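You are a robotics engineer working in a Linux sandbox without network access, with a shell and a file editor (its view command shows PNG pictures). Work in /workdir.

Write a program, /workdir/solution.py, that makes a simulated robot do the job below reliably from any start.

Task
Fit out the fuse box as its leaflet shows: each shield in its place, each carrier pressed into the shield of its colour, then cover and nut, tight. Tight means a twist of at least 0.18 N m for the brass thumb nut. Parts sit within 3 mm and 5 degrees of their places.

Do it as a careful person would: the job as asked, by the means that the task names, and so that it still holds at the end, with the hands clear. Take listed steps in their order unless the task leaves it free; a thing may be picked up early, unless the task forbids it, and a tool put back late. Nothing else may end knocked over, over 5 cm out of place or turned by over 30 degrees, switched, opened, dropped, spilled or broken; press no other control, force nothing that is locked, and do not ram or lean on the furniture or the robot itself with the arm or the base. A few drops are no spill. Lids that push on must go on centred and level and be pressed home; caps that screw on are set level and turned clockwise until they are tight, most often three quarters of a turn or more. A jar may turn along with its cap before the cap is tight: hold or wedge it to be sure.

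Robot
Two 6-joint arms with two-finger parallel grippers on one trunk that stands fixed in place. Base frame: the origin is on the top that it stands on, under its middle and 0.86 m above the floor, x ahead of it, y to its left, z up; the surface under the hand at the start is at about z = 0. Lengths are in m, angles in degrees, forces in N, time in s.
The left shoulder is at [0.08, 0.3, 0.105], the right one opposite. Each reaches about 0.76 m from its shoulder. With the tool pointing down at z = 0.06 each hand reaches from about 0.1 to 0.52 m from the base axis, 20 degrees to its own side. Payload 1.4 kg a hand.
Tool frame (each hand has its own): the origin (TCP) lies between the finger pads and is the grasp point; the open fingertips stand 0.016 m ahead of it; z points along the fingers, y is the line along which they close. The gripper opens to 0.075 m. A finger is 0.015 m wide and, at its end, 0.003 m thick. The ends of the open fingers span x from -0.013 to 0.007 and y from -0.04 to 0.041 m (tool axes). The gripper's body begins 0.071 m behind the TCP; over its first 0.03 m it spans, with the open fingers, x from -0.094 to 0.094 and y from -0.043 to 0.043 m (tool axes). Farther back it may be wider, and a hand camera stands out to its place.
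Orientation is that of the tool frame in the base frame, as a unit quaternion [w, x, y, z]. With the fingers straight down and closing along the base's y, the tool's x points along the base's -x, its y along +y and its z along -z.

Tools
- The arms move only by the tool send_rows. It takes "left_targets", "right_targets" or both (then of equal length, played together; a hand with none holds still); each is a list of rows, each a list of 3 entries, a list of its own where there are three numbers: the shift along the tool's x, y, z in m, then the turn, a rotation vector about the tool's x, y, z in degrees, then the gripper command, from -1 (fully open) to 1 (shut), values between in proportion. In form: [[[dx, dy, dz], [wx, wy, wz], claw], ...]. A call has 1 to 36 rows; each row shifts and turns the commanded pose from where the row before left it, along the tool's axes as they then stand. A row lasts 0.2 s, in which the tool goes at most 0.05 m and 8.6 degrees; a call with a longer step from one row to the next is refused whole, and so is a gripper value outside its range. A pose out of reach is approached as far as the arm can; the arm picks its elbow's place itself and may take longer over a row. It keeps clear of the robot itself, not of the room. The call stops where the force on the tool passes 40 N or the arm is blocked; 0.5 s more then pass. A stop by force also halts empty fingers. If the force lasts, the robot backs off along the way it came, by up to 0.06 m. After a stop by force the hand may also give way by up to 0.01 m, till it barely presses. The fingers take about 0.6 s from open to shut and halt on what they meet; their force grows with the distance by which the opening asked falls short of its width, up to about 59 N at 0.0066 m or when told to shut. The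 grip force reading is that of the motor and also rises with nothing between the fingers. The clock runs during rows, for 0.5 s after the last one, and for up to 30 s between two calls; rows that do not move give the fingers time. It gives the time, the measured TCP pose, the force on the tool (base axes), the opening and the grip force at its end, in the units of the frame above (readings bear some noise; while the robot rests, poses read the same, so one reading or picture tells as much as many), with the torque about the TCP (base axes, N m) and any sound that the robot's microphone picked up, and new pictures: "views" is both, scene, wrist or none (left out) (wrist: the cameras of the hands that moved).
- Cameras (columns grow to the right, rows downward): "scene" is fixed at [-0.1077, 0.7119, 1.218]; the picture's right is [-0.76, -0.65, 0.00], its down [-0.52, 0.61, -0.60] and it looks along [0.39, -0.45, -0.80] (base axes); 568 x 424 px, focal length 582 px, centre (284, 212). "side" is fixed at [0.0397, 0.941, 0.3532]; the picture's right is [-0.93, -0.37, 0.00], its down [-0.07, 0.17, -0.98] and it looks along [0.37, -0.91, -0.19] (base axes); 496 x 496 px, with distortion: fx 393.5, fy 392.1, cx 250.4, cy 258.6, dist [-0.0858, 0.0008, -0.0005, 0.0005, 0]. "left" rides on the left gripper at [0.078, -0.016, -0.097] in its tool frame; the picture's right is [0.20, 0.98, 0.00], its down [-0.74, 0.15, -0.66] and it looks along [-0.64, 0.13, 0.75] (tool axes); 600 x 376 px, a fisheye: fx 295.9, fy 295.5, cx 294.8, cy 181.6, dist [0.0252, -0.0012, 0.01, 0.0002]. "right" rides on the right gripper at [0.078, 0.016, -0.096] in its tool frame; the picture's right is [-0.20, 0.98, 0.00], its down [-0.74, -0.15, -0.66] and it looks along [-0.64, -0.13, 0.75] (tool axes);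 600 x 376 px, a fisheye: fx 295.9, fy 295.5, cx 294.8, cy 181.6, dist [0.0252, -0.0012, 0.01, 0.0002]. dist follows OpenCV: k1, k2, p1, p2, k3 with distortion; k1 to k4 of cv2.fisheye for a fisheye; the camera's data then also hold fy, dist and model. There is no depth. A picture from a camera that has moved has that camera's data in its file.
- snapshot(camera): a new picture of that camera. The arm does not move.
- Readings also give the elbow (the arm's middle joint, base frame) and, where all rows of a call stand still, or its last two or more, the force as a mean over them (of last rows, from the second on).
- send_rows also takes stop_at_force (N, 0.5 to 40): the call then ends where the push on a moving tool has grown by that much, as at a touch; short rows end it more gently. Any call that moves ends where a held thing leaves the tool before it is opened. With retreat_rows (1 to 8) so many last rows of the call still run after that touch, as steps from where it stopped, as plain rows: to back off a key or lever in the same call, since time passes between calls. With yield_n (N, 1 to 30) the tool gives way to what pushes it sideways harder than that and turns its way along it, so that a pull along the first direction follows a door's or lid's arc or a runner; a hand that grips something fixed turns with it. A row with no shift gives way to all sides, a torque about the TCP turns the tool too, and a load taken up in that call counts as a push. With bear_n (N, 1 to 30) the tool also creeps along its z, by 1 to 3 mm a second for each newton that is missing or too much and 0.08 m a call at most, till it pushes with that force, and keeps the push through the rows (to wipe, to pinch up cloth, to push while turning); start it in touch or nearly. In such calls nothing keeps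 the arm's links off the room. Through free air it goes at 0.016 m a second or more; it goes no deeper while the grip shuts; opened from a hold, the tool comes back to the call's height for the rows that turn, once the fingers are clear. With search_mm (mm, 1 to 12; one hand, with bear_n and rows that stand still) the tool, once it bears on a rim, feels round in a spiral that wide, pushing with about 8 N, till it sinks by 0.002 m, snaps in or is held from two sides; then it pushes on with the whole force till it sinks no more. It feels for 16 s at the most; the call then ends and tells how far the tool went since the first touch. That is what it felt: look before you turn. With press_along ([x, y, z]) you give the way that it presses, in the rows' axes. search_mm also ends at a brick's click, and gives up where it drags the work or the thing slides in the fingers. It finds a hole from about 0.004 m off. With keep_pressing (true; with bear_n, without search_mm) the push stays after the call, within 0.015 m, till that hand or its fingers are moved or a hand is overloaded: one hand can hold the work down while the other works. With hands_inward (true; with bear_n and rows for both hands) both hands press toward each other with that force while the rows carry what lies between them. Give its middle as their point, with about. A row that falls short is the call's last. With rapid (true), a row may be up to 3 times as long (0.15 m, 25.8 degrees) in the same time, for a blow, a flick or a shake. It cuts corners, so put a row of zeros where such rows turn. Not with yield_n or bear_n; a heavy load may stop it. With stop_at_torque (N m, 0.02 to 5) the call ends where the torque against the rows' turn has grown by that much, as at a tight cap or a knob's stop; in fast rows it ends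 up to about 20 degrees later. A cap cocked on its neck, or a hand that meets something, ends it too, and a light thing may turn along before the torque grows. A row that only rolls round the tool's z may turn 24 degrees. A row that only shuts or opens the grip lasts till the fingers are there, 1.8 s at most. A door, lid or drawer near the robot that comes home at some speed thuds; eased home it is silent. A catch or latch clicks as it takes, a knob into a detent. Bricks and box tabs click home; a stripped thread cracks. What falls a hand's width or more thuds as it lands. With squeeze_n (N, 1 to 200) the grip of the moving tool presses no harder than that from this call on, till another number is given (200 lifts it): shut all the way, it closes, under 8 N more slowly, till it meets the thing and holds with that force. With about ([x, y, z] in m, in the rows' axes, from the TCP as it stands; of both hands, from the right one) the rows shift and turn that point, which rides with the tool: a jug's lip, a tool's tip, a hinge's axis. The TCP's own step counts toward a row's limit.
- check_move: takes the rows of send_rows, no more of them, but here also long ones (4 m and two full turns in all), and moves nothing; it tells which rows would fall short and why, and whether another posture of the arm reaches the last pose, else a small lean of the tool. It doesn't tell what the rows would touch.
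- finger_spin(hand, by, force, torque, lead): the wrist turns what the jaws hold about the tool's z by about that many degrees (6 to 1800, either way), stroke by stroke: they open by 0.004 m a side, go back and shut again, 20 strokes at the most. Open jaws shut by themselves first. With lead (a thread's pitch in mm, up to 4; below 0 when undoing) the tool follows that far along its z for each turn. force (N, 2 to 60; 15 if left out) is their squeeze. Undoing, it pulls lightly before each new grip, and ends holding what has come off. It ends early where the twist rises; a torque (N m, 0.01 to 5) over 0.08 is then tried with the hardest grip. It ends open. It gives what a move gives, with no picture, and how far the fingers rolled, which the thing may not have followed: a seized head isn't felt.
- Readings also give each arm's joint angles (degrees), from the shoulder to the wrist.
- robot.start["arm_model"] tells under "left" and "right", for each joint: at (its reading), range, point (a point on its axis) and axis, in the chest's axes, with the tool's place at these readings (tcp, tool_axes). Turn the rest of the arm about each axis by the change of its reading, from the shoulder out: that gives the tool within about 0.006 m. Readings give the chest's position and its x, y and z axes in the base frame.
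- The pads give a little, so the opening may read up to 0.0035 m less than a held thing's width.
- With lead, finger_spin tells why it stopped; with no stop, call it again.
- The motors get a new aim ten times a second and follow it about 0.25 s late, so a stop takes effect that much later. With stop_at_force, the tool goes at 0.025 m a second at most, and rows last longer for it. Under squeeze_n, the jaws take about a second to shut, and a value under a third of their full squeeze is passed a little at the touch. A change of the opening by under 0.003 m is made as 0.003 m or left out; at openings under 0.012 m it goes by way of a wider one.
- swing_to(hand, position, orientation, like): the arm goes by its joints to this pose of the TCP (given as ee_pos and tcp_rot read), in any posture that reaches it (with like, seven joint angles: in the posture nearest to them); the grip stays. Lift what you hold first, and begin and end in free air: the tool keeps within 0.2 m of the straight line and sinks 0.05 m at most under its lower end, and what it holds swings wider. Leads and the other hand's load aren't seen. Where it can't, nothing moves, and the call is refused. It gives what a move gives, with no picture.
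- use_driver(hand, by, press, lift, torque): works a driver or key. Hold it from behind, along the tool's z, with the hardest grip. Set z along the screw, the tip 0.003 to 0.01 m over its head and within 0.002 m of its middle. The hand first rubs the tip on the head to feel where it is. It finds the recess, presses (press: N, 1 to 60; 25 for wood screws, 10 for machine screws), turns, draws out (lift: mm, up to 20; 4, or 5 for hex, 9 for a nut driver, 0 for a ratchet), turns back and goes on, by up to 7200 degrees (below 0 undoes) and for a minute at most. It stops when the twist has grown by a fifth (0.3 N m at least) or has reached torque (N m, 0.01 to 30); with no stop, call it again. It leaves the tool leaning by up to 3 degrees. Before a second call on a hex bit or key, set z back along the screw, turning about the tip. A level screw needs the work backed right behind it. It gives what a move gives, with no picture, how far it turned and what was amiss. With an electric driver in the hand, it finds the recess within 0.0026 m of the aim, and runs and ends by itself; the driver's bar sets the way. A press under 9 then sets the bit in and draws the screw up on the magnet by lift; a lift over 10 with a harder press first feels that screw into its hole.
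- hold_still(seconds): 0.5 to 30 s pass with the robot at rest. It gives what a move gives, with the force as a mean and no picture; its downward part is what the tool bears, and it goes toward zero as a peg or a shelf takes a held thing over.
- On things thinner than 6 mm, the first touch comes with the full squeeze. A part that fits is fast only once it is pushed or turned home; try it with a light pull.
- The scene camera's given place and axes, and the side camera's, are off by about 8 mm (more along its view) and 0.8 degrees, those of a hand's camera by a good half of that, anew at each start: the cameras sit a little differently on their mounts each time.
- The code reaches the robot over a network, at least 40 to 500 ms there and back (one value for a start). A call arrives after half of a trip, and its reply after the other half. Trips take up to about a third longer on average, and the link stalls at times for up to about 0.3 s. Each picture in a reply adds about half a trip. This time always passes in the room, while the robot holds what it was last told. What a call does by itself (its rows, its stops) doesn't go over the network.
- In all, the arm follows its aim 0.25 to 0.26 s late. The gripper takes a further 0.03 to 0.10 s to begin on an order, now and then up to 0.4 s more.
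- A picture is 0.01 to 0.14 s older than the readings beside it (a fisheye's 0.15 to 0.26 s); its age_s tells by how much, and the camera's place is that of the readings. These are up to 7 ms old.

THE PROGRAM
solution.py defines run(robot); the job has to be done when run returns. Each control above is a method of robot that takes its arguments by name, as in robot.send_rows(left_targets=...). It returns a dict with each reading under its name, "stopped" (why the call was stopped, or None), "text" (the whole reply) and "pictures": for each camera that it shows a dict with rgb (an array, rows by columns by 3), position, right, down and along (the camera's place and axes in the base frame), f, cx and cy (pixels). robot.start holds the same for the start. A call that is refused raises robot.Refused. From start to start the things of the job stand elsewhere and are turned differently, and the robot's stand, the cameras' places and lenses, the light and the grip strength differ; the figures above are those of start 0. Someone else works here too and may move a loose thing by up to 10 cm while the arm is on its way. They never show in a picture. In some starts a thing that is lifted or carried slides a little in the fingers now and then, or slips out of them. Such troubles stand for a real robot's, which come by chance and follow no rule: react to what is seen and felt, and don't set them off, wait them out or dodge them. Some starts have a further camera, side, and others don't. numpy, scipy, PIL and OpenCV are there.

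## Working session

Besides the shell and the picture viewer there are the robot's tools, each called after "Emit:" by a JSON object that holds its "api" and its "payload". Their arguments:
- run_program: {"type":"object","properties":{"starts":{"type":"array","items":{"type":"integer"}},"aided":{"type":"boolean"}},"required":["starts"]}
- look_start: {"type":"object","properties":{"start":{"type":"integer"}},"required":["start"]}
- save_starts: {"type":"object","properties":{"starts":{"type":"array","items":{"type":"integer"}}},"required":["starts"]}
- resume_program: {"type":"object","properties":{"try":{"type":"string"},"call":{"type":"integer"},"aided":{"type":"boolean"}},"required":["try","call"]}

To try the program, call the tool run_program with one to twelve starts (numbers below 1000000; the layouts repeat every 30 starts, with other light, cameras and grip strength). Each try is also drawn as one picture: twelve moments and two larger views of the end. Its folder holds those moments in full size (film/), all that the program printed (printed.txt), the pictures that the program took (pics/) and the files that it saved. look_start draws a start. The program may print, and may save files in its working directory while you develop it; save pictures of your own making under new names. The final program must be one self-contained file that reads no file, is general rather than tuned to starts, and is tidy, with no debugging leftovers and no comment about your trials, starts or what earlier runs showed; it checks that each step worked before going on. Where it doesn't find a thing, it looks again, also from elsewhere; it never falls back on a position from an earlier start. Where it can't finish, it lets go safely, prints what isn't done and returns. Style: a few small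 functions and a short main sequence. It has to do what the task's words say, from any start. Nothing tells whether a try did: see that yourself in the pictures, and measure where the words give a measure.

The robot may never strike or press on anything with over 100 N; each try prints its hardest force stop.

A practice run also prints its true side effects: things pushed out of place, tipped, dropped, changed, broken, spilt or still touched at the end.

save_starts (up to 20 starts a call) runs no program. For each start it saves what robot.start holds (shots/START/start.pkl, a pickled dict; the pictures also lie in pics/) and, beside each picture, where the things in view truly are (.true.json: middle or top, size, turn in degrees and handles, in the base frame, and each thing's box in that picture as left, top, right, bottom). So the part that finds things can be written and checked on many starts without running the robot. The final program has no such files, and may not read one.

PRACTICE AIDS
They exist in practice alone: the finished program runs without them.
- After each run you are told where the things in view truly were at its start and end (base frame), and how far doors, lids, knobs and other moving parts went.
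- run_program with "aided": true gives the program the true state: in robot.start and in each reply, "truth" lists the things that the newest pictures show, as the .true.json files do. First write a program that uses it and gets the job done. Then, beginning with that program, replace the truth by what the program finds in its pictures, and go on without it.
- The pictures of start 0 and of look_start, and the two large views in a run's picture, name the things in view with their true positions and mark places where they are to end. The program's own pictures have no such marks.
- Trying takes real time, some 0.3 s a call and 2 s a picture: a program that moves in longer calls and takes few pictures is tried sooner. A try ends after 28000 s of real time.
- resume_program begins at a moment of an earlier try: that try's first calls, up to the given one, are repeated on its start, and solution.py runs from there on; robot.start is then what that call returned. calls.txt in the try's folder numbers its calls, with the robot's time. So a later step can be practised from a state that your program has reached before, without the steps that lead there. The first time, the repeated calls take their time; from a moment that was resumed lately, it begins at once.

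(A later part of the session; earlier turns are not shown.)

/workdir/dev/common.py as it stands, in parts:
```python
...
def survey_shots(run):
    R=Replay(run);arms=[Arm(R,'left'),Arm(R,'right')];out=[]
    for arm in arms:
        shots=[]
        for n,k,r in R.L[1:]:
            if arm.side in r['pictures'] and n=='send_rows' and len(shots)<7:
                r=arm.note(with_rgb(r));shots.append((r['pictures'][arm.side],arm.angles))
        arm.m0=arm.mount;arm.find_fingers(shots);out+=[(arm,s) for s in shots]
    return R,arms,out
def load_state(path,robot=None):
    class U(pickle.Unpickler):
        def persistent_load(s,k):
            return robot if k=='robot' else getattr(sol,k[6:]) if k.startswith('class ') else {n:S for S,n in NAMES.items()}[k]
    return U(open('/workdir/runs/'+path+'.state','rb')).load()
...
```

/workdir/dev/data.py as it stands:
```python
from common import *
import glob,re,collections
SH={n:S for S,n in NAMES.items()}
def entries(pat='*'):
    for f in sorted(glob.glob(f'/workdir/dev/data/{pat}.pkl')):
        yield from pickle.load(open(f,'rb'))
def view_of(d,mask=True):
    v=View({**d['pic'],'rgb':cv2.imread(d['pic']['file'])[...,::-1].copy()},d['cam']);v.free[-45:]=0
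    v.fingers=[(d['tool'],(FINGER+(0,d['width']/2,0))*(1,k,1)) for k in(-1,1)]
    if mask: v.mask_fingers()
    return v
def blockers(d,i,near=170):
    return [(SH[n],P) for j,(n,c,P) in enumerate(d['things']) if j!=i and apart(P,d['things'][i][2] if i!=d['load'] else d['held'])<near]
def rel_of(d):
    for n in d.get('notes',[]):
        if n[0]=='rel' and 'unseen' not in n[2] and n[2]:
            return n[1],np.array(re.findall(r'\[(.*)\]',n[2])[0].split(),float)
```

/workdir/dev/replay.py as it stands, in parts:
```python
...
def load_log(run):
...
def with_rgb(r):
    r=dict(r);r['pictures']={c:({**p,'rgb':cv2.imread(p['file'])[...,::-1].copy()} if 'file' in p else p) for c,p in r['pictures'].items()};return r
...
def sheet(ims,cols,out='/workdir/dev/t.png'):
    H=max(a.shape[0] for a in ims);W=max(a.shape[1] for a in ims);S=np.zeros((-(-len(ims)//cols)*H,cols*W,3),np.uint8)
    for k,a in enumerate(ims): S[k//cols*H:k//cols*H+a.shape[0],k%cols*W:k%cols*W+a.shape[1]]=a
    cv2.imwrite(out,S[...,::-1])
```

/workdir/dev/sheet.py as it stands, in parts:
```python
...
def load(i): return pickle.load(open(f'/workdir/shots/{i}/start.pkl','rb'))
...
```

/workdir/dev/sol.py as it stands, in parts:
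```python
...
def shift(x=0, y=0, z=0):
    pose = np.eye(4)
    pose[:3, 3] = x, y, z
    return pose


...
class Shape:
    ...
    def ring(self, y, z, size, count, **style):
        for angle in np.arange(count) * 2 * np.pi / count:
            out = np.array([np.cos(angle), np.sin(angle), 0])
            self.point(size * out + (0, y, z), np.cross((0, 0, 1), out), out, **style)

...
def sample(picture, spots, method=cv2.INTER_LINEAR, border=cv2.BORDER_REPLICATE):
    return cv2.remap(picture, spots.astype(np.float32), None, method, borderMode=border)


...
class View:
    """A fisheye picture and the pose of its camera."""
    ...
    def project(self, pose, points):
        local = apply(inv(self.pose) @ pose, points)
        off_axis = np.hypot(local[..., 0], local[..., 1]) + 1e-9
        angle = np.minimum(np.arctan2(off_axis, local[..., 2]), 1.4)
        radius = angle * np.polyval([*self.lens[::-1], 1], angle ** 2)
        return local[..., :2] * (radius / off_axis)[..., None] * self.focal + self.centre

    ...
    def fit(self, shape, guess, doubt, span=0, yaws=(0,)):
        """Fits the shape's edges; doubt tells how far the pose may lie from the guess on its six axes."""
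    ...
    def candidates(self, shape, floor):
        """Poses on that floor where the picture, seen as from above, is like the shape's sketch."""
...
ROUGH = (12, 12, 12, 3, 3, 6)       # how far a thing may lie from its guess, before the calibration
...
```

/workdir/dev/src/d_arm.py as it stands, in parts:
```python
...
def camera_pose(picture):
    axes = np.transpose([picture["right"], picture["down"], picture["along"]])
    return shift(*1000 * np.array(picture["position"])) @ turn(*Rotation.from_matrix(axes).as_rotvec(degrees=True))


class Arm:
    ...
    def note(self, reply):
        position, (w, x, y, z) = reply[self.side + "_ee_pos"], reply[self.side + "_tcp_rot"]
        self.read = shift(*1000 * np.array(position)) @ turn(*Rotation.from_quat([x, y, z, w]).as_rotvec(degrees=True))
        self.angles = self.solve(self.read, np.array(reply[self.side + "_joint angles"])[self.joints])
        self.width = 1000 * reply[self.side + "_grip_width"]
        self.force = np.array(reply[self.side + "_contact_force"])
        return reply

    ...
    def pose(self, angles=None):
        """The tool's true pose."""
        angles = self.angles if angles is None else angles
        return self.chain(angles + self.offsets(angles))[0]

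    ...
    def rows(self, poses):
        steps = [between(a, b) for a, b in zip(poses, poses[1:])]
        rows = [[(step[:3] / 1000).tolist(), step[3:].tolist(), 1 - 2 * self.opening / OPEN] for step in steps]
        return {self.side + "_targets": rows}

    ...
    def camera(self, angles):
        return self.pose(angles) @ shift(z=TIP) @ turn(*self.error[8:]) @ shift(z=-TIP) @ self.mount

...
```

```bash
cd /workdir/runs; for r in 153 157 163 169 179; do echo == $r; grep -E 'nut' 025_start$r/notes.txt | sed -n '1,/state cover/p' | grep -E 'found|dropped'; sed -n '/state cover/,$p' 025_start$r/notes.txt | grep -v -E ' gap |\[\]$' | cut -c1-150 | head -70; done
```

```text
== 153
[508] state cover after call 508
[551] find nut right [array([453.3, -51.3,  84.1])]
== 157
[497] state cover after call 497
[564] find nut right [array([287.2, 279.6,  37.8])]
[564] take nut left tilt 0 [287.2 279.6  37.8]
[567]     nut 0.11 29 [ 0.2 -6.3 -0.1  0.  -0.   0. ]
[567] AMISS the nut is not where it should be
== 163
[528] state cover after call 528
[533] find nut right [array([ 156.6, -213.3,    0.7])]
[533] take nut right tilt 15 [ 156.6 -213.3    0.7]
[535]     nut 0.30 38 [-0.1  2.7  1.   0.   0.1  0. ]
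[535] AMISS the nut is not where it should be
[545] find nut right [array([ 155.9, -213.2,    0.8])]
[545] take nut right tilt 15 [ 155.9 -213.2    0.8]
[547]     nut 0.37 38 [-1.2  3.   1.  -0.   0.1  0. ]
[547] AMISS the nut is not where it should be
[557] find nut right [array([ 156.5, -213.1,    0.6])]
[557] take nut right tilt 15 [ 156.5 -213.1    0.6]
[559]     nut 0.32 38 [-0.4  2.9  1.   0.   0.1 -0. ]
[559] AMISS the nut is not where it should be
[569] find nut right [array([ 156.2, -212.8,    0.5])]
[569] take nut right tilt 15 [ 156.2 -212.8    0.5]
[571]     nut 0.35 38 [-0.8  3.2  0.8  0.   0.   0. ]
[571] AMISS the nut is not where it should be
== 169
[491] state cover after call 491
[506] find nut right [array([ 449.8, -188.2,   83.6])]
[506] take nut right tilt 5 [ 449.8 -188.2   83.6]
[508]     nut 0.27 38 [-7.6  4.6  0.6  0.  -0.  -0. ]
[508] AMISS the nut is not where it should be
== 179
[32] found nut [ 154.7 -160.7    4. ] 44 0.45
[511] state cover after call 511
[511] take nut right tilt 15 [ 154.7 -160.7    4. ]
[514]     nut 0.72 38 [ 1.8  1.2  0.6  0.   0.  -0. ]
[517]     nut 0.69 38 [ 0.4 -0.5  0.7  0.   0.   0. ]
[521]    width 24.2
[525]     held nut 0.58  [-0.2 -0.   0.6  0.   0.2  0. ]
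[531] take nut left tilt 0 [200.6 -11.1   6.1]
[534]     nut 0.70 38 [-1.2  4.5  0.  -0.   0.  -0. ]
[537]     nut 0.66 38 [ 0.2  0.1  0.1  0.  -0.  -0. ]
[541]    width 24.4
[544] STOPPED left stopped in row 4 (left hand): the held thing left the tool; the commanded pose is now the measured o 12.5 [-1.3  0.   0. ]
[544] AMISS the nut is no longer in the left hand
[596] find nut left [array([248.1, -17.3,   4.3])]
[596] take nut left tilt 0 [248.1 -17.3   4.3]
[598]     nut 0.61 38 [ 5.5 -6.7  1.4  0.  -0.1 -0. ]
[601]     nut 0.59 38 [-0.2 -0.6  0.6  0.   0.  -0. ]
[605]    width 24.3
[609]     held nut 0.52  [ 0.6 -0.3 -0.3  0.  -0.3 -0. ]
[609]     base 0.64 148 [ 0.1  0.1  0.8 -0.4  0.2 -0.2]
[609]    rel [ 1.5  3.2 20.2  1.1 -0.3  0.5] TRUE [  4.2   4.3  20.5 -35.  179. ]
[612]     held nut 0.54  [ 0.3 -0.2 -0.3  0.  -0.3 -0. ]
[612]     base 0.68 131 [ 0.3  0.1  0.2 -0.1  0.1  0. ]
[612]    rel [-0.2 -1.4 15.6 -0.2 -0.2 -0.2] TRUE [  3.    0.4  16.5 -36.  179. ]
[617]    set [-0.1 -0.2  6.9  0.2 -0.1  0.1] [0.7 0.2 0.8]
[619]    pull 6.002019125215824 [ 0.1  0.8 -0.6]
[619] AMISS the thread has not taken the nut
[623]     held nut 0.56  [ 0.4 -0.2 -0.4  0.  -0.1 -0. ]
[623]     base 0.67 146 [-0.8 -0.   0.3  0.   0.   0.1]
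[623]    rel [ 0.6 -1.9 24.3  0.3 -0.2 -0.3] TRUE [  2.9  -0.6  25.5 -36.  179. ]
[626]     held nut 0.58  [ 0.2 -0.2 -0.2  0.  -0.1 -0. ]
[626]     base 0.67 136 [-0.1  0.3 -0.1 -0.  -0.1 -0.1]
[626]    rel [ 0.6  0.4 15.1  0.1 -0.   0. ] TRUE [  2.    1.5  16.5 -36.  179. ]
[631]    set [ 0.8 -0.4  6.  -0.2 -0.1  0. ] [ 0.3  0.2 -0.5]
[633]    pull 7.632986384415034 [ 0.2 -0.3 -1.9]
[633] AMISS the thread has not taken the nut
[637]     held nut 0.55  [ 0.2 -0.2 -0.1  0.  -0.   0. ]
[637]     base 0.70 142 [ 0.3 -0.3 -0.4 -0.   0.1  0.1]
[637]    rel [-0.8 -1.7 25.   0.2  0.1 -0.4] TRUE [  0.9  -0.4  26.5 -36.  179. ]
[640]     held nut 0.55  [ 0.2 -0.2 -0.2  0.  -0.1 -0. ]
[640]     base 0.67 134 [ 0.2  0.  -0.  -0.  -0.  -0.1]
[640]    rel [ 0.3 -0.8 15.8  0.1 -0.1  0. ] TRUE [  2.    0.5  17.5 -36.  179. ]
[645]    set [-0.2  0.1  6.1 -0.2  0.2  0.1] [ 0.4 -0.7  1.2]
[647]    pull 7.591999664852153 [ 0.3 -0.1 -1. ]
[647] AMISS the thread has not taken the nut
[651]     held nut 0.48  [ 0.  -0.1 -2.3  0.   1.4  0. ]
[651]     base 0.69 145 [-0.1 -0.   0.2 -0.  -0.   0.1]
[651]    rel [ 0.  -0.8 23.4  0.6  1.6 -0.3] TRUE [  2.    0.5  24.5 -36.  176. ]
[654]     held nut 0.57  [ 0.3 -0.1 -0.6  0.   0.7  0. ]
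[654]     base 0.65 140 [ 0.6  0.1 -0.1  0.1  0.  -0.1]
[654]    rel [ 1.   0.5 15.4 -0.2  0.6 -0. ] TRUE [  2.    1.5  17.5 -36.  177. ]
[659]    set [-0.1 -0.7  2.7 -0.2 -0.3 -0.1] [ 0.  -0.2 -0.8]
[661]    pull 6.394460155765756 [-0.5  0.  -1. ]
[661] AMISS the thread has not taken the nut
[665]     held nut 0.53  [-0.1 -0.1  0.1  0.   0.2 -0. ]
```

```bash
cd /workdir/dev; cat > t36.py <<'E'
from common import *
ims=[]
for run in ('025_start153','025_start157','025_start163','025_start169','025_start150'):
    L=load_log(run);row=[]
    for i,(n,k,r) in enumerate(L[:33]):
        if i and 'right' in r['pictures']:
            p=with_rgb(r)['pictures']['right']
            t=[t for t in r.get('truth',[]) if 'nut' in t['name']]
            if not t: continue
            v=View(p,camera_pose(p));u=v.project(np.eye(4),np.array(t[0]['centre'])*1000).astype(int)
            im=np.pad(p['rgb'],((60,60),(60,60),(0,0)))[u[1]+15:u[1]+105,u[0]+15:u[0]+105]
            if im.shape[:2]!=(90,90): continue
            im=cv2.resize((255*(im/255.)**.7).astype(np.uint8),None,fx=2,fy=2,interpolation=cv2.INTER_CUBIC);cv2.putText(im,run[-3:]+' %d'%i,(2,12),0,.45,(0,255,0));row.append(im)
    ims+=(row+[np.zeros((180,180,3),np.uint8)]*7)[:7]
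sheet(ims,7)
E
python3 t36.py
```

```text
(no output)
```

View /workdir/dev/t.png

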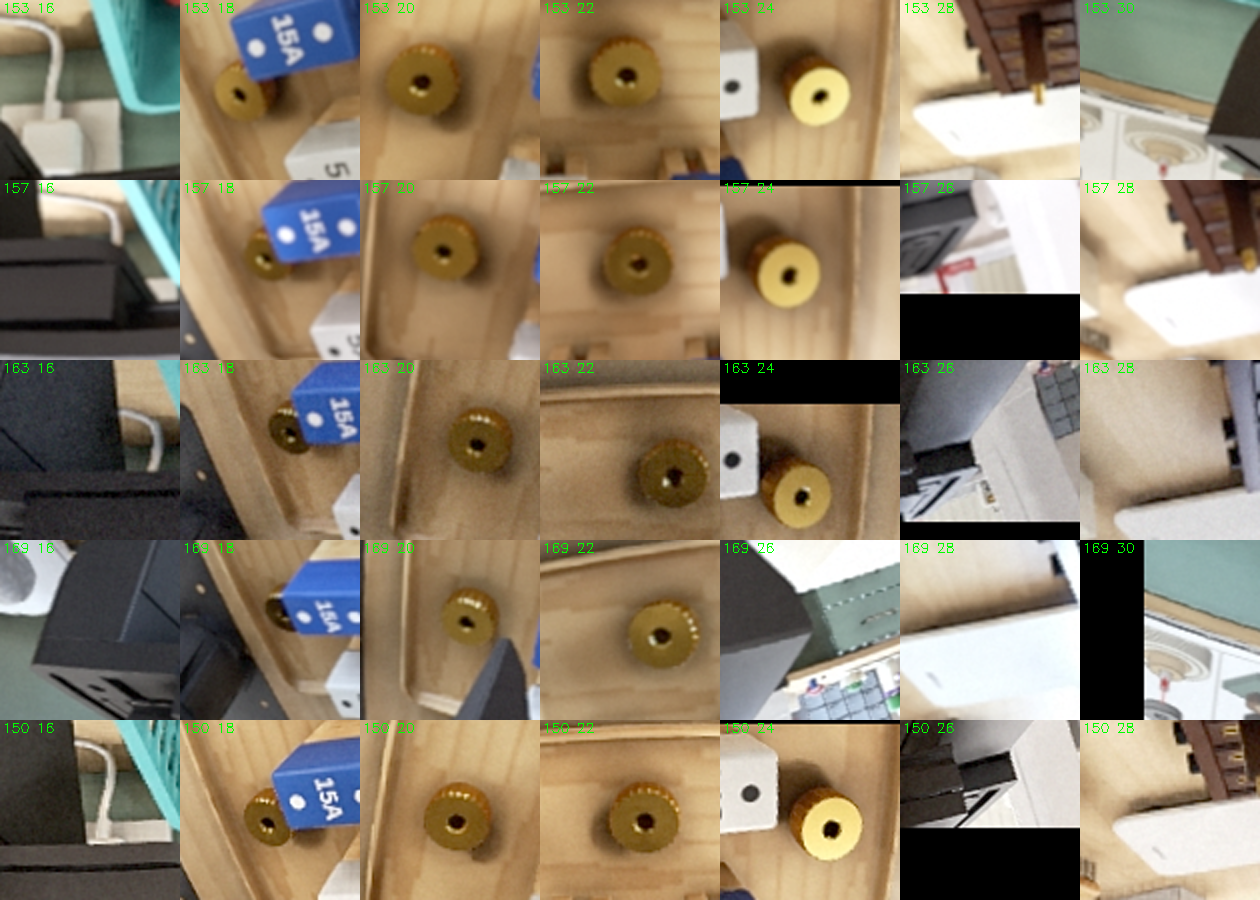

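```bash
cd /workdir/dev; cat > nutdata.py <<'E'
# survey views (uncalibrated and calibrated camera poses) for runs 024/025 with the true nut place
from common import *
import glob
out=[]
for d in sorted(glob.glob('/workdir/runs/02[45]_*')):
    run=d.split('/')[-1];L=load_log(run);b=load_state(run+'/survey')
    t=[t for _,_,r in L[:33] for t in r.get('truth',[]) if 'nut' in t['name']][0]
    for i,(n,k,r) in enumerate(L[:33]):
        for a in b.arms:
            if i and a.side in r['pictures']:
                a.joints=[0,1,3,4,5,6];a.note(r);cal=a.camera(a.angles);tool=a.pose();e=a.error;a.error=0*e
                out.append(dict(run=run,call=i,side=a.side,pic=r['pictures'][a.side],cam=cal,tool=tool,raw=a.camera(a.angles),rawtool=a.pose(),width=a.width,nut=np.array(t['centre'])*1000));a.error=e
pickle.dump(out,open('survey_views.pkl','wb'));print(len(out))
E
python3 nutdata.py
cat > t37.py <<'E'
from data import *
V=pickle.load(open('survey_views.pkl','rb'))
for d in V:
    if d['side']!='right' or d['call'] not in (20,22,24): continue
    v=view_of({**d,'cam':d['raw'],'tool':d['rawtool']});c=view_of(d)
    u=c.project(np.eye(4),d['nut']+(0,0,7))
    cs=v.candidates(NUT,4);ds=[norm(v.project(P,np.array([0,0,14.]))-u) for P in cs]
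    s=''
    if ds and min(ds)<22:
        k=int(np.argmin(ds));f=v.fit(NUT,cs[k],ROUGH,4,(-4,-2,0,2,4));f=v.fit(NUT,f.pose,ROUGH);s='rank %d score %.2f n %d z %.0f'%(k,f.score,f.count,f.pose[2,3])
    print(d['run'][-3:],d['call'],u.astype(int),len(cs),s,end=' | ' if d['call']<24 else '\n')
E
python3 t37.py
```

```text
384
120 20 [227 104] 4 rank 0 score 0.57 n 38 z 16 | 120 22 [290  83] 4 rank 0 score 0.48 n 38 z 14 | 120 24 [443  52] 4 
121 20 [271 127] 4 rank 0 score 0.46 n 38 z 11 | 121 22 [281 129] 4 rank 0 score 0.27 n 38 z 10 | 121 24 [389  41] 4 rank 1 score 0.20 n 38 z 17
123 20 [231  65] 4 rank 0 score 0.38 n 38 z 19 | 123 22 [331  77] 4 rank 1 score 0.47 n 38 z 15 | 123 24 [442  87] 4 
124 20 [213 167] 4 rank 1 score 0.50 n 25 z 10 | 124 22 [203  87] 4  | 124 24 [459 -27] 4 
125 20 [293 160] 4 rank 0 score 0.59 n 38 z 14 | 125 22 [237 153] 4 rank 2 score 0.47 n 38 z 9 | 125 24 [335   4] 4 
127 20 [250 107] 4 rank 0 score 0.43 n 38 z 2 | 127 22 [298 104] 4 rank 0 score 0.36 n 38 z 6 | 127 24 [426  54] 4 
129 20 [242 182] 4  | 129 22 [195 124] 4 rank 0 score 0.44 n 38 z 7 | 129 24 [393 -51] 4 
131 20 [277 170] 4 rank 2 score 0.65 n 38 z 16 | 131 22 [236 144] 4 rank 0 score 0.57 n 38 z 13 | 131 24 [374 -10] 4 
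133 20 [249 104] 4 rank 0 score 0.52 n 38 z 0 | 133 22 [290  93] 4  | 133 24 [425  37] 4 
139 20 [205 156] 4  | 139 22 [218  79] 4 rank 0 score 0.37 n 38 z 8 | 139 24 [456 -17] 4 
142 20 [267 184] 4 rank 2 score 0.49 n 38 z 19 | 142 22 [230 145] 4 rank 0 score 0.45 n 38 z 8 | 142 24 [389 -25] 4 
149 20 [221  54] 4 rank 0 score 0.46 n 38 z 15 | 149 22 [344  67] 4 rank 0 score 0.48 n 38 z 15 | 149 24 [453  90] 4 
150 20 [232 107] 4 rank 0 score 0.60 n 38 z 15 | 150 22 [295  87] 4 rank 0 score 0.50 n 38 z 6 | 150 24 [450  54] 4 
151 20 [267 127] 4 rank 0 score 0.39 n 38 z 16 | 151 22 [277 129] 4 rank 0 score 0.46 n 38 z 5 | 151 24 [388  42] 4 rank 0 score 0.69 n 38 z -1
153 20 [227  61] 4 rank 0 score 0.32 n 38 z 21 | 153 22 [328  76] 4 rank 1 score 0.39 n 38 z 15 | 153 24 [439  84] 4 
157 20 [239 100] 4 rank 0 score 0.34 n 38 z 13 | 157 22 [289  93] 4 rank 0 score 0.37 n 38 z 5 | 157 24 [415  43] 4 rank 2 score 0.18 n 38 z 11
159 20 [247 183] 4  | 159 22 [199 126] 4 rank 0 score 0.55 n 38 z -2 | 159 24 [406 -59] 4 
161 20 [266 164] 4  | 161 22 [222 135] 3 rank 0 score 0.49 n 38 z 5 | 161 24 [361 -35] 4 
163 20 [253 113] 4 rank 0 score 0.43 n 38 z 9 | 163 22 [294 106] 4  | 163 24 [426  54] 4 
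165 20 [207 123] 4 rank 0 score 0.48 n 38 z 5 | 165 22 [256  72] 4 rank 0 score 0.37 n 38 z 8 | 165 24 [455  26] 4 rank 1 score 0.86 n 38 z 5
169 20 [212 151] 4  | 169 22 [224  74] 4 rank 0 score 0.44 n 38 z 6 | 169 24 [459 -22] 4 
172 20 [263 176] 4  | 172 22 [224 137] 4 rank 0 score 0.48 n 38 z 10 | 172 24 [387 -36] 4 
176 20 [215 108] 4 rank 0 score 0.53 n 38 z 1 | 176 22 [282  76] 4 rank 0 score 0.39 n 38 z 19 | 176 24 [445  52] 4 
179 20 [219  57] 4 rank 0 score 0.45 n 38 z 12 | 179 22 [343  69] 4 rank 1 score 0.49 n 38 z 14 | 179 24 [453  92] 4 
```

```bash
cd /workdir/dev; cat > t38.py <<'E'
from data import *
V=pickle.load(open('survey_views.pkl','rb'));ims=[];rows=[]
for d in V:
    if d['side']!='right' or d['call'] not in (20,22,24): continue
    c=view_of(d,False)
    f=c.fit(NUT,shift(*d['nut'][:2],4),(5,5,.5,.3,.3,.3),18)
    u=c.project(f.pose,np.array([0,0,14.]))
    if u[1]<25: continue
    ang=np.arange(24)*np.pi/12;ring=lambda r,z:np.c_[r*np.cos(ang),r*np.sin(ang),0*ang+z]
    top=np.median(sample(c.rgb,c.project(f.pose,ring(8,14))[None])[0],0);out=np.median(sample(c.rgb,c.project(f.pose,ring(24,0))[None])[0],0)
    rows.append([*top,*out,100*top[1]/top[0],100*top[2]/top[1],100*out[1]/out[0],100*out[2]/out[1],f.score*100])
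    if d['run'][-3:] in ('153','157','163','169','121','139') and d['call']<24 or d['run'][-3:] in ('153','163'):
        u=u.astype(int);im=np.pad(c.rgb,((60,60),(60,60),(0,0)),'edge')[u[1]+20:u[1]+100,u[0]+20:u[0]+100]
        ch=(im[...,1]-im[...,2])/(im.sum(-1)+20)
        ims.append(cv2.resize(np.vstack([(255*(im/255)**.7).clip(0,255),np.repeat((ch*700).clip(0,255)[...,None],3,2)]).astype(np.uint8),None,fx=2,fy=2,interpolation=cv2.INTER_CUBIC))
print(np.array(rows).round().astype(int)[::2]);sheet(ims,7)
E
python3 t38.py
```

```text
[[ 89  57  10 166 123  69  64  17  75  56  46]
 [253 224 107 188 145  89  88  48  77  61  83]
 [ 63  43   7 103  78  47  68  17  76  60  24]
 [ 77  50   8 139 103  59  65  16  74  57  39]
 [247 218 115 151 117  73  88  53  77  63  81]
 [180 127  43 164 114  66  71  34  70  58  56]
 [ 91  62  14 137  99  56  68  22  72  57  32]
 [ 71  44   7 119  81  44  62  15  68  54  36]
 [ 64  35   4 112  72  35  55  10  65  49  43]
 [ 93  62  13 144 102  57  66  20  71  56  48]
 [ 62  35  11 131  86  50  57  32  65  58  19]
 [227 180  76 167 122  77  79  42  73  64  83]
 [ 89  56   9 144 103  58  63  17  71  57  38]
 [ 96  65  14 139 102  57  67  21  73  56  41]
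 [111  69  18 169 114  65  63  26  67  57  43]
 [ 92  58  11 151 107  60  63  19  71  56  48]
 [252 222 116 182 140  90  88  52  77  64  81]
 [ 65  44   8 134  99  60  68  18  74  60  44]
 [ 88  56  10 135  97  52  63  17  72  54  33]
 [244 221 118 157 119  75  91  54  76  63  83]
 [ 72  45   8 141 101  61  62  17  71  61  36]
 [ 73  43   7 138  97  56  59  15  70  57  52]
 [ 63  38   5 135  98  54  61  14  72  55  50]
 [ 63  40   7  96  70  42  64  17  72  60  36]
 [159 121  48 119  89  59  76  40  75  66  75]
 [ 72  44   7 126  85  48  61  17  67  56  34]
 [ 97  68  19 124  93  59  70  28  75  63  25]
 [ 80  53  11 133  99  62  66  21  74  62  42]
 [ 88  52   8 137  91  46  59  15  66  51  52]
 [233 185  73 187 136  78  80  40  73  57  80]
 [ 92  62  14 121  85  46  67  23  70  54  40]]
```

View /workdir/dev/t.png

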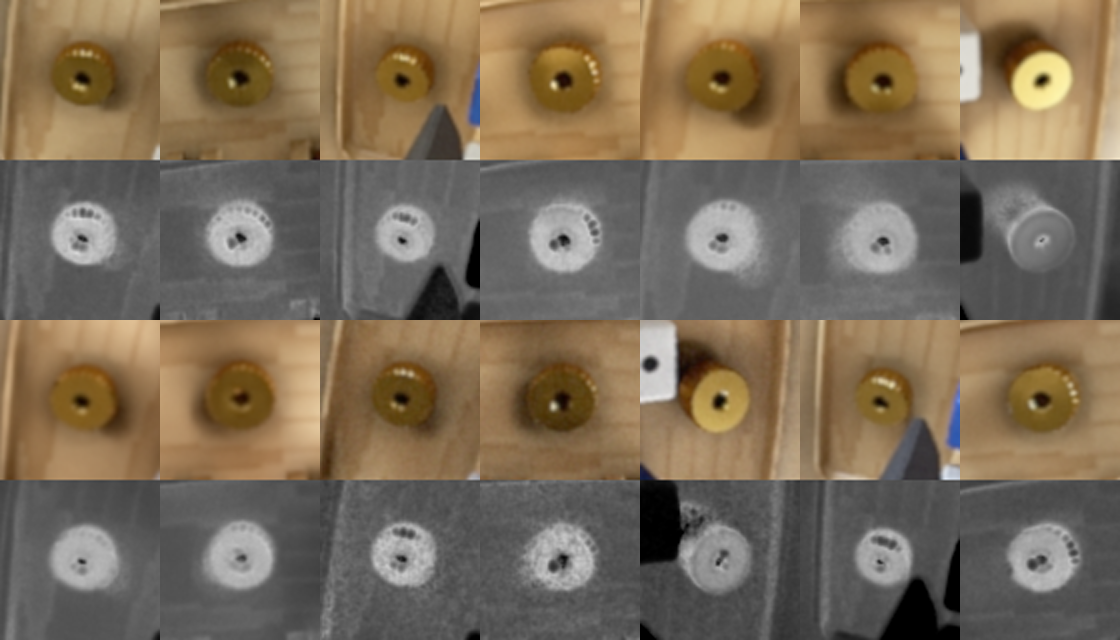

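```bash
cd /workdir/runs; python3 - <<'E'
import cv2,numpy as np
fs=[('025_start179',537),('025_start179',601),('025_start179',612),('025_start179',654),('025_start150',524),('025_start150',538),('025_start150',546),('025_start161',654)]
ims=[]
import glob
for r,c in fs:
    g=sorted(glob.glob(f'{r}/v*.jpg'),key=lambda f:abs(int(f[-7:-4])-c))[0]
    a=cv2.imread(g)[130:530,400:800].copy();cv2.putText(a,g[9:],(3,15),0,.5,(0,0,255),1);ims.append(cv2.resize(a,None,fx=.85,fy=.85,interpolation=cv2.INTER_AREA))
cv2.imwrite('/workdir/dev/t.png',np.vstack([np.hstack(ims[:4]),np.hstack(ims[4:])]))
E
cd ../dev; python3 jumps.py 025 | cut -c1-130 | grep -v 'heard' | head -60
```

```text
025_start150
025_start151
  [3] fuse box base -> [179. 204.  44.] yaw -86.0 tilt 0 jump 52 hand 168
  [610] LEFT THE TOOL
  [624] LEFT THE TOOL
  [638] LEFT THE TOOL
  [654] LEFT THE TOOL
025_start153
  [82] white fuse shield -> [216.  34.  10.] yaw -89.0 tilt 0 jump 64 hand 67
  [83] white fuse shield -> [194.  32.  10.] yaw -89.0 tilt 0 jump 22 hand 84
025_start157
025_start159
  [679] LEFT THE TOOL
025_start161
  [660] LEFT THE TOOL
025_start163
  [58] yellow fuse shield -> [202. -66.  10.] yaw -84.0 tilt 0 jump 58 hand 85
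025_start165
  [82] white fuse shield -> [203. -16.  10.] yaw -90.0 tilt 0 jump 77 hand 81
025_start169
025_start172
025_start176
  [605] LEFT THE TOOL
025_start179
  [58] yellow fuse shield -> [216. -25.  10.] yaw -92.0 tilt 0 jump 67 hand 75
  [544] LEFT THE TOOL
  [544] brass thumb nut -> [247. -28.  11.] yaw -130.0 tilt 180 jump 40 hand 121
```

View /workdir/dev/t.png

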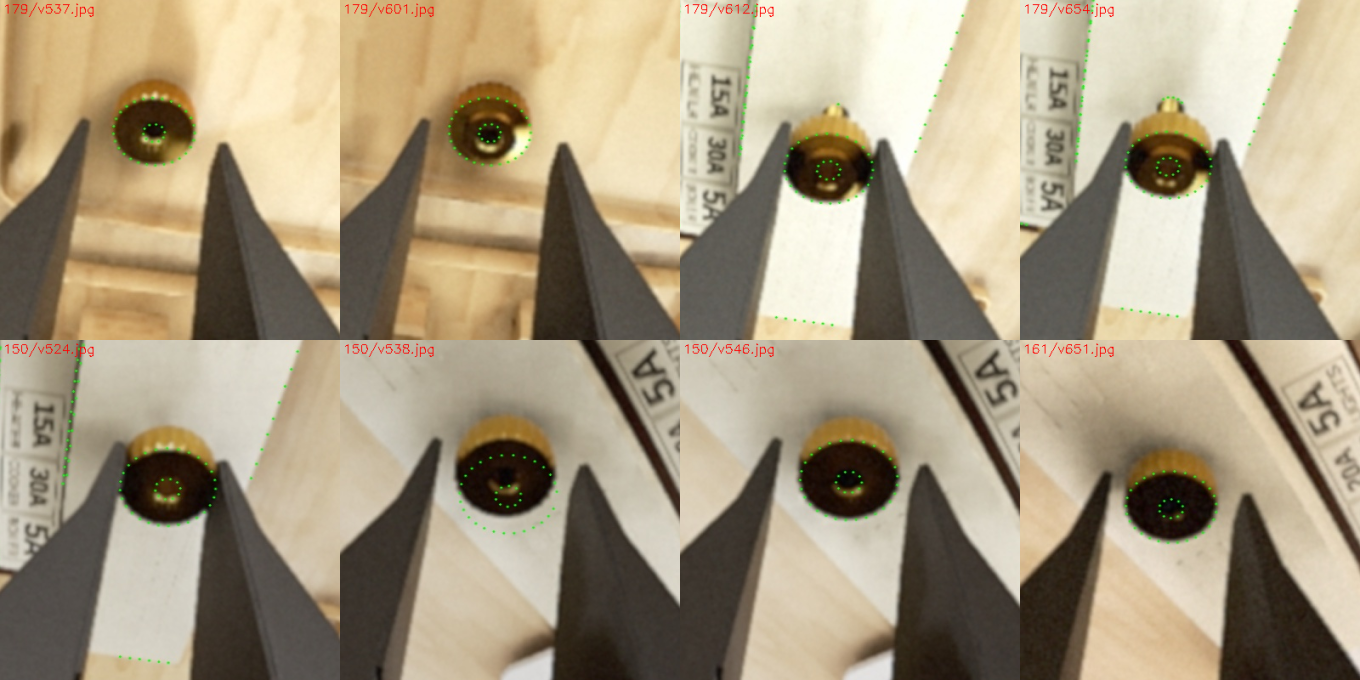

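```bash
cd /workdir/runs; echo 172; tail -60 025_start172/notes.txt | grep -v ' gap ' | cut -c1-140 | head -44; for r in 151 157 163 179 161 176 153 159; do echo == $r; grep -B7 -A8 'AMISS.*caught' 025_start$r/notes.txt | grep -E 'rel|down|AMISS' | cut -c1-140; done
```

```text
172
[443]     blue shield 0.68 40 [-0.7  1.  -0.3  0.5 -1.   0.1]
[443]    rel [-0.5 -0.  28.   0.1  0.3  0.4] TRUE [-0.8 -0.5 27.  -0.   0. ]
[446]     held blue carrier 0.54  [ 0.1  0.1 -0.5 -0.   0.3  0. ]
[446]     blue shield 0.64 26 [ 0.9 -0.5 -0.2  0.   0.   0.1]
[446]    rel [-0.6  0.1 19.9 -0.2  0.3  0. ] TRUE [-0.8 -0.5 19.  -0.   0. ]
[449]    down [0.1 0.  4.3 0.1 0.  0. ] [ 1.  -0.8  3.4] []
[450] STOPPED left stopped in row 20 (left hand): the force on the tool changed by as much as was asked; the commanded  43.2 [-0.4 -2.3 15.3
[450]    pushed [-0.4  0.2 -9.3  0.8 -0.1  0.2] [-0.4 -2.3 15.3] True
[453] PLACED blue carrier [ 0.  0. -9.  0. -0.  0.]
[453] take white carrier right tilt 4 [ 343.9 -280.4    5. ]
[456]     white carrier 0.69 72 [-0.3  0.3 -0.3 -0.  -0.   0.5]
[459]     white carrier 0.67 72 [ 0.8  0.2  0.1  0.  -0.1 -0.1]
[463]    width 43.2
[467]     held white carrier 0.53  [-1.1  0.1  0.2 -0.1 -0.3 -0. ]
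[467]     white shield 0.76 59 [ 2.  -1.9  0.6  0.3  0.4 -0. ]
[467]    rel [-3.1  2.9 30.7  0.  -0.1  0.5] TRUE [-2.9  2.9 30.  -0.   1. ]
[470]     held white carrier 0.50  [ 0.   0.1 -0.  -0.1 -0.  -0. ]
[470]     white shield 0.76 45 [-0.6 -1.2  0.7 -0.   0.  -0.1]
[470]    rel [ 0.7  0.9 19.6 -0.1 -0.5  0.3] TRUE [ 1.2  1.1 19.  -0.   1. ]
[473]    down [-0.   0.9  4.9  0.1  0.4 -0. ] [0.9 3.  5.4] []
[477] take white carrier left tilt 0 [255.5  56.3  36.3]
[480]     white carrier 0.47 72 [1.9 0.5 1.7 0.4 0.6 0.2]
[483]     white carrier 0.37 72 [-0.6 -0.3  1.1 -0.  -0.1  0.9]
[483] AMISS the white carrier is not where it should be
[485] find white carrier left [array([258. ,  55.5,  34.6])]
[485] take white carrier left tilt 0 [258.   55.5  34.6]
[487]     white carrier 0.39 72 [ 0.9 -1.5  2.7  0.1  0.2  0.2]
[487] AMISS the white carrier is not where it should be
[489] find white carrier left [array([258.5,  55.3,  34.5])]
[489] take white carrier left tilt 0 [258.5  55.3  34.5]
[491]     white carrier 0.54 68 [ 2.8 -2.1  1.2  0.1  0.1 -0.3]
[494]     white carrier 0.29 72 [-1.8 -0.5  2.1 -0.   0.   1.1]
[494] AMISS the white carrier is not where it should be
[496] find white carrier left [array([258.7,  55.5,  34.4])]
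[496] take white carrier left tilt 0 [258.7  55.5  34.4]
[498]     white carrier 0.42 72 [ 2.1 -2.4  2.4  0.1  0.3 -0.4]
[501]     white carrier 0.34 72 [-0.4 -0.6  1.3 -0.1 -0.1  0.3]
[501] AMISS the white carrier is not where it should be
== 151
[218]    rel [-3.9 -0.5 20.9 -0.1  4.5 -0. ] TRUE [-1.2 -0.3 21.   0.   1. ]
[221]    down [-1.6 -2.6  7.8 -0.2  0.2  0.1] [ 0.8 -0.5 24.8] []
[221] AMISS the white carrier is caught on an edge
[225]    rel [ 3.8  0.1 29.1 -0.3 -1.7 -0.2] TRUE [ 0.9  0.5 31.   0.   5. ]
[228]    rel [-1.2 -0.  20.5 -0.3 -0.6  0.1] TRUE [-3.2 -0.2 22.   1.   3. ]
== 157
[290]    rel [ 1.2  0.5 19.5 -0.1 -0.3  0.1] TRUE [ 2.6  0.9 20.   0.   0. ]
[293]    down [ 1.2 -0.1 10.1  0.3  0.5 -0.1] [ 0.9  1.9 12.8] []
[293] AMISS the red carrier is caught on an edge
[297]    rel [ 1.5 -0.  30.2  0.  -0.6 -0. ] TRUE [ 2.6  0.9 30.   0.   0. ]
[300]    rel [-0.4  0.5 20.   0.  -0.1 -0.1] TRUE [ 0.6  0.8 20.   0.   1. ]
== 163
[465]    rel [ 1.2  0.8 18.7 -0.1 -0.2  0.1] TRUE [ 0.3  1.5 17.  -0.   1. ]
[468]    down [-0.7  0.8 11.3  0.1  0.7 -0.1] [ 0.5  1.8 15.3] []
[468] AMISS the white carrier is caught on an edge
[472]    rel [-13.9   3.7  29.7   0.5   1.9  -0.2] TRUE [-13.7   2.7  28.   -0.    2. ]
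[475]    rel [ 4.7 -2.3 19.2 -0.3 -0.7 -0.2] TRUE [ 3.6 -2.4 18.  -0.   2. ]
== 179
[448]    rel [ 0.1 -1.4 17.1  0.  -0.1  0.1] TRUE [ 1.  -1.9 17.   0.   0. ]
[451]    down [ 0.7 -0.6 10.6  0.2  0.4 -0.1] [ 0.9  0.7 11.5] []
[451] AMISS the white carrier is caught on an edge
[455]    rel [ 0.7  0.5 28.2 -0.1  0.2 -0. ] TRUE [ 1.2  0.1 28.   0.   0. ]
[458]    rel [ 0.8 -0.3 18.5 -0.1 -0.4 -0.1] TRUE [ 2.2  0.1 19.   0.   1. ]
== 161
[239]    rel [ 0.2 -0.  19.8  0.1  0.5 -0.1] TRUE [-0.7 -0.9 21.  -1.   1. ]
[242]    down [-1.  -0.2  8.7  0.4  0.2 -0.1] [-0.3 -2.1 15. ] []
[242] AMISS the white carrier is caught on an edge
[246]    rel [-1.7 -1.2 28.9  0.   0.1 -0.2] TRUE [-2.6 -2.  30.  -1.   2. ]
[249]    rel [-0.3  0.8 20.8  0.2  0.2  0.5] TRUE [-1.7  0.1 22.  -0.   2. ]
== 176
[410]    rel [-1.4  0.5 19.9 -0.1  0.1 -0.4] TRUE [-2.2  0.3 19.  -1.   0. ]
[413]    down [-2.7 -1.4  9.8  0.1  0.1 -0. ] [ 0.  -3.3 23.8] []
[413] AMISS the blue carrier is caught on an edge
[417]    rel [-1.   0.8 31.3  0.1  0.1  0.1] TRUE [-1.3  0.2 31.   0.   0. ]
[420]    rel [ 0.1 -0.5 20.8  0.1  0.1 -0.1] TRUE [-1.3 -0.8 20.   0.   0. ]
== 153
[484]    down [ 0.1  0.4 15.8 -0.1 -0.1  0.1] [-0.5 -0.2 -0.5] []
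[485]    down [ 0.3  0.7 11.1  0.1 -0.1 -0.1] [-0.3 -0.1 -1.2] []
[486]    down [ 0.7  0.5  4.1  0.2 -0.1 -0.1] [ 1.5 -0.9  8.1] []
[487]    down [ 0.6  0.5  4.2  0.2 -0.1 -0.1] [ 0.1 -0.1  4.5] []
[487] AMISS the cover is caught on an edge
[491]    rel [-0.7 -1.8 56.  -0.3  0.4 -0.3] TRUE [ 0.6 -1.4 55.   0.   0. ]
[494]    rel [ 0.4  0.8 46.9 -0.1  0.  -0.1] TRUE [ 0.5  0.6 46.   0.   0. ]
== 159
[505]    down [-0.8 -0.1 15.1  0.1 -0.1  0.3] [ 0.2 -0.4 -0.5] []
[506]    down [ 0.  -0.6 11.9  0.1 -0.1  0.1] [ 0.3  0.9 -1.3] []
[507]    down [ 0.9  0.4  4.   0.2 -0.2  0.1] [ 1.7 -2.7  6. ] []
[508]    down [ 0.8  0.3  4.1  0.2 -0.2  0.1] [ 0.8 -0.8  3.8] []
[508] AMISS the cover is caught on an edge
[512]    rel [ 0.9  1.  55.   0.1  0.   0.3] TRUE [ 1.1  1.6 55.   0.   0. ]
[515]    rel [-0.3 -0.2 46.3  0.   0.1  0.1] TRUE [-1.2 -0.1 46.   0.   0. ]
```

```bash
cd /workdir/runs; cat > ../dev/crop.py <<'E'
# crop.py cols x0 y0 w h scale run:call ...
import cv2,numpy as np,sys,glob
c,x,y,w,h=map(int,sys.argv[1:6]);s=float(sys.argv[6]);ims=[]
for a in sys.argv[7:]:
    r,ks=a.split(':');r=glob.glob('/workdir/runs/'+r.replace('_','_start'))[0]
    for k in ks.split(','):
        g=sorted(glob.glob(f'{r}/v*.jpg'),key=lambda f:abs(int(f.split('/v')[-1][:-4])-int(k)))[0]
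        im=cv2.resize(cv2.imread(g)[y:y+h,x:x+w],None,fx=s,fy=s,interpolation=cv2.INTER_AREA);cv2.putText(im,g.split('start')[-1][:-4],(3,15),0,.5,(0,0,255),1);ims.append(im)
while len(ims)%c: ims.append(0*ims[0])
cv2.imwrite('/workdir/dev/t.png',np.vstack([np.hstack(ims[i:i+c]) for i in range(0,len(ims),c)]))
E
python3 ../dev/crop.py 4 400 100 400 440 0.85 025_172:480,483,487,494 025_151:215,218,225,228; grep -h -A3 SLID 025*/notes.txt | grep -E 'SLID|rel' | cut -c1-130
```

```text
[142]     held red shield 0.50 SLID [ 1.3  0.1 -1.  -0.  -5.1  0. ]
[142]    rel [-0.2  0.4 21.5  0.6 -5.1  0.2] TRUE [-2.7  0.6 24.   0.   0. ]
[218]     held white carrier 0.51 SLID [-3.3  0.1 -0.  -0.1  4.3  0. ]
[218]    rel [-3.9 -0.5 20.9 -0.1  4.5 -0. ] TRUE [-1.2 -0.3 21.   0.   1. ]
[225]     held white carrier 0.51 SLID [ 3.2  0.4 -1.8 -0.1 -1.9 -0. ]
[225]    rel [ 3.8  0.1 29.1 -0.3 -1.7 -0.2] TRUE [ 0.9  0.5 31.   0.   5. ]
[70]     held yellow shield 0.57 SLID [ 2.6  0.2  0.5  0.  -5.1 -0. ]
[70]    rel [ 2.8 -1.9 23.9  0.1 -4.9  0.2] TRUE [ 0.2 -2.1 25.   0.   0. ]
[73]     held yellow shield 0.57 SLID [ 1.3 -0.1 -0.4 -0.  -6.1  0. ]
[73]    rel [ 1.4 -0.  11.3  0.1 -6.1  0. ] TRUE [-0.6 -0.5 11.  -0.   4. ]
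[49]     held red shield 0.46 SLID [ 0.9 -0.1  0.1 -0.  -5.7  0. ]
[49]    rel [ 0.6 -0.4 12.8 -0.  -5.5  0.1] TRUE [-0.6 -1.2 14.  -0.   1. ]
[149]     held red shield 0.40 SLID [ 0.4 -0.1  0.8 -0.  -5.9  0. ]
[149]    rel [-0.3 -0.6 12.7 -0.3 -6.3  0.2] TRUE [-1.4 -0.3 12.  -0.   2. ]
[46]     held red shield 0.48 SLID [ 2.6  0.  -3.3 -0.  -0.4  0.1]
[46]    rel [ 2.1 -1.5 20.   0.2 -0.1 -0.3] TRUE [-0.1 -2.2 24.   0.   0. ]
[474]     held cover 0.56 SLID [-0.1 -0.1  0.3  0.   0.1  0. ]
[474]    rel [ 0.3 -1.7 55.5 -0.3  0.1 -0.3] TRUE [ 2.5 -1.6 54.   0.   0. ]
[49]     held red shield 0.49 SLID [ 0.7  0.   0.4 -0.  -5.5  0. ]
[49]    rel [-0.3 -0.6 12.2 -0.6 -5.4  0.1] TRUE [-2.3 -0.5 13.   0.   1. ]
[132]     held blue shield 0.55 SLID [ 2.5  0.1 -5.5 -0.  -5.5  0. ]
[132]    rel [ 1.   0.1 14.  -0.2 -5.1  0.1] TRUE [-1.8 -0.3 17.   0.   2. ]
```

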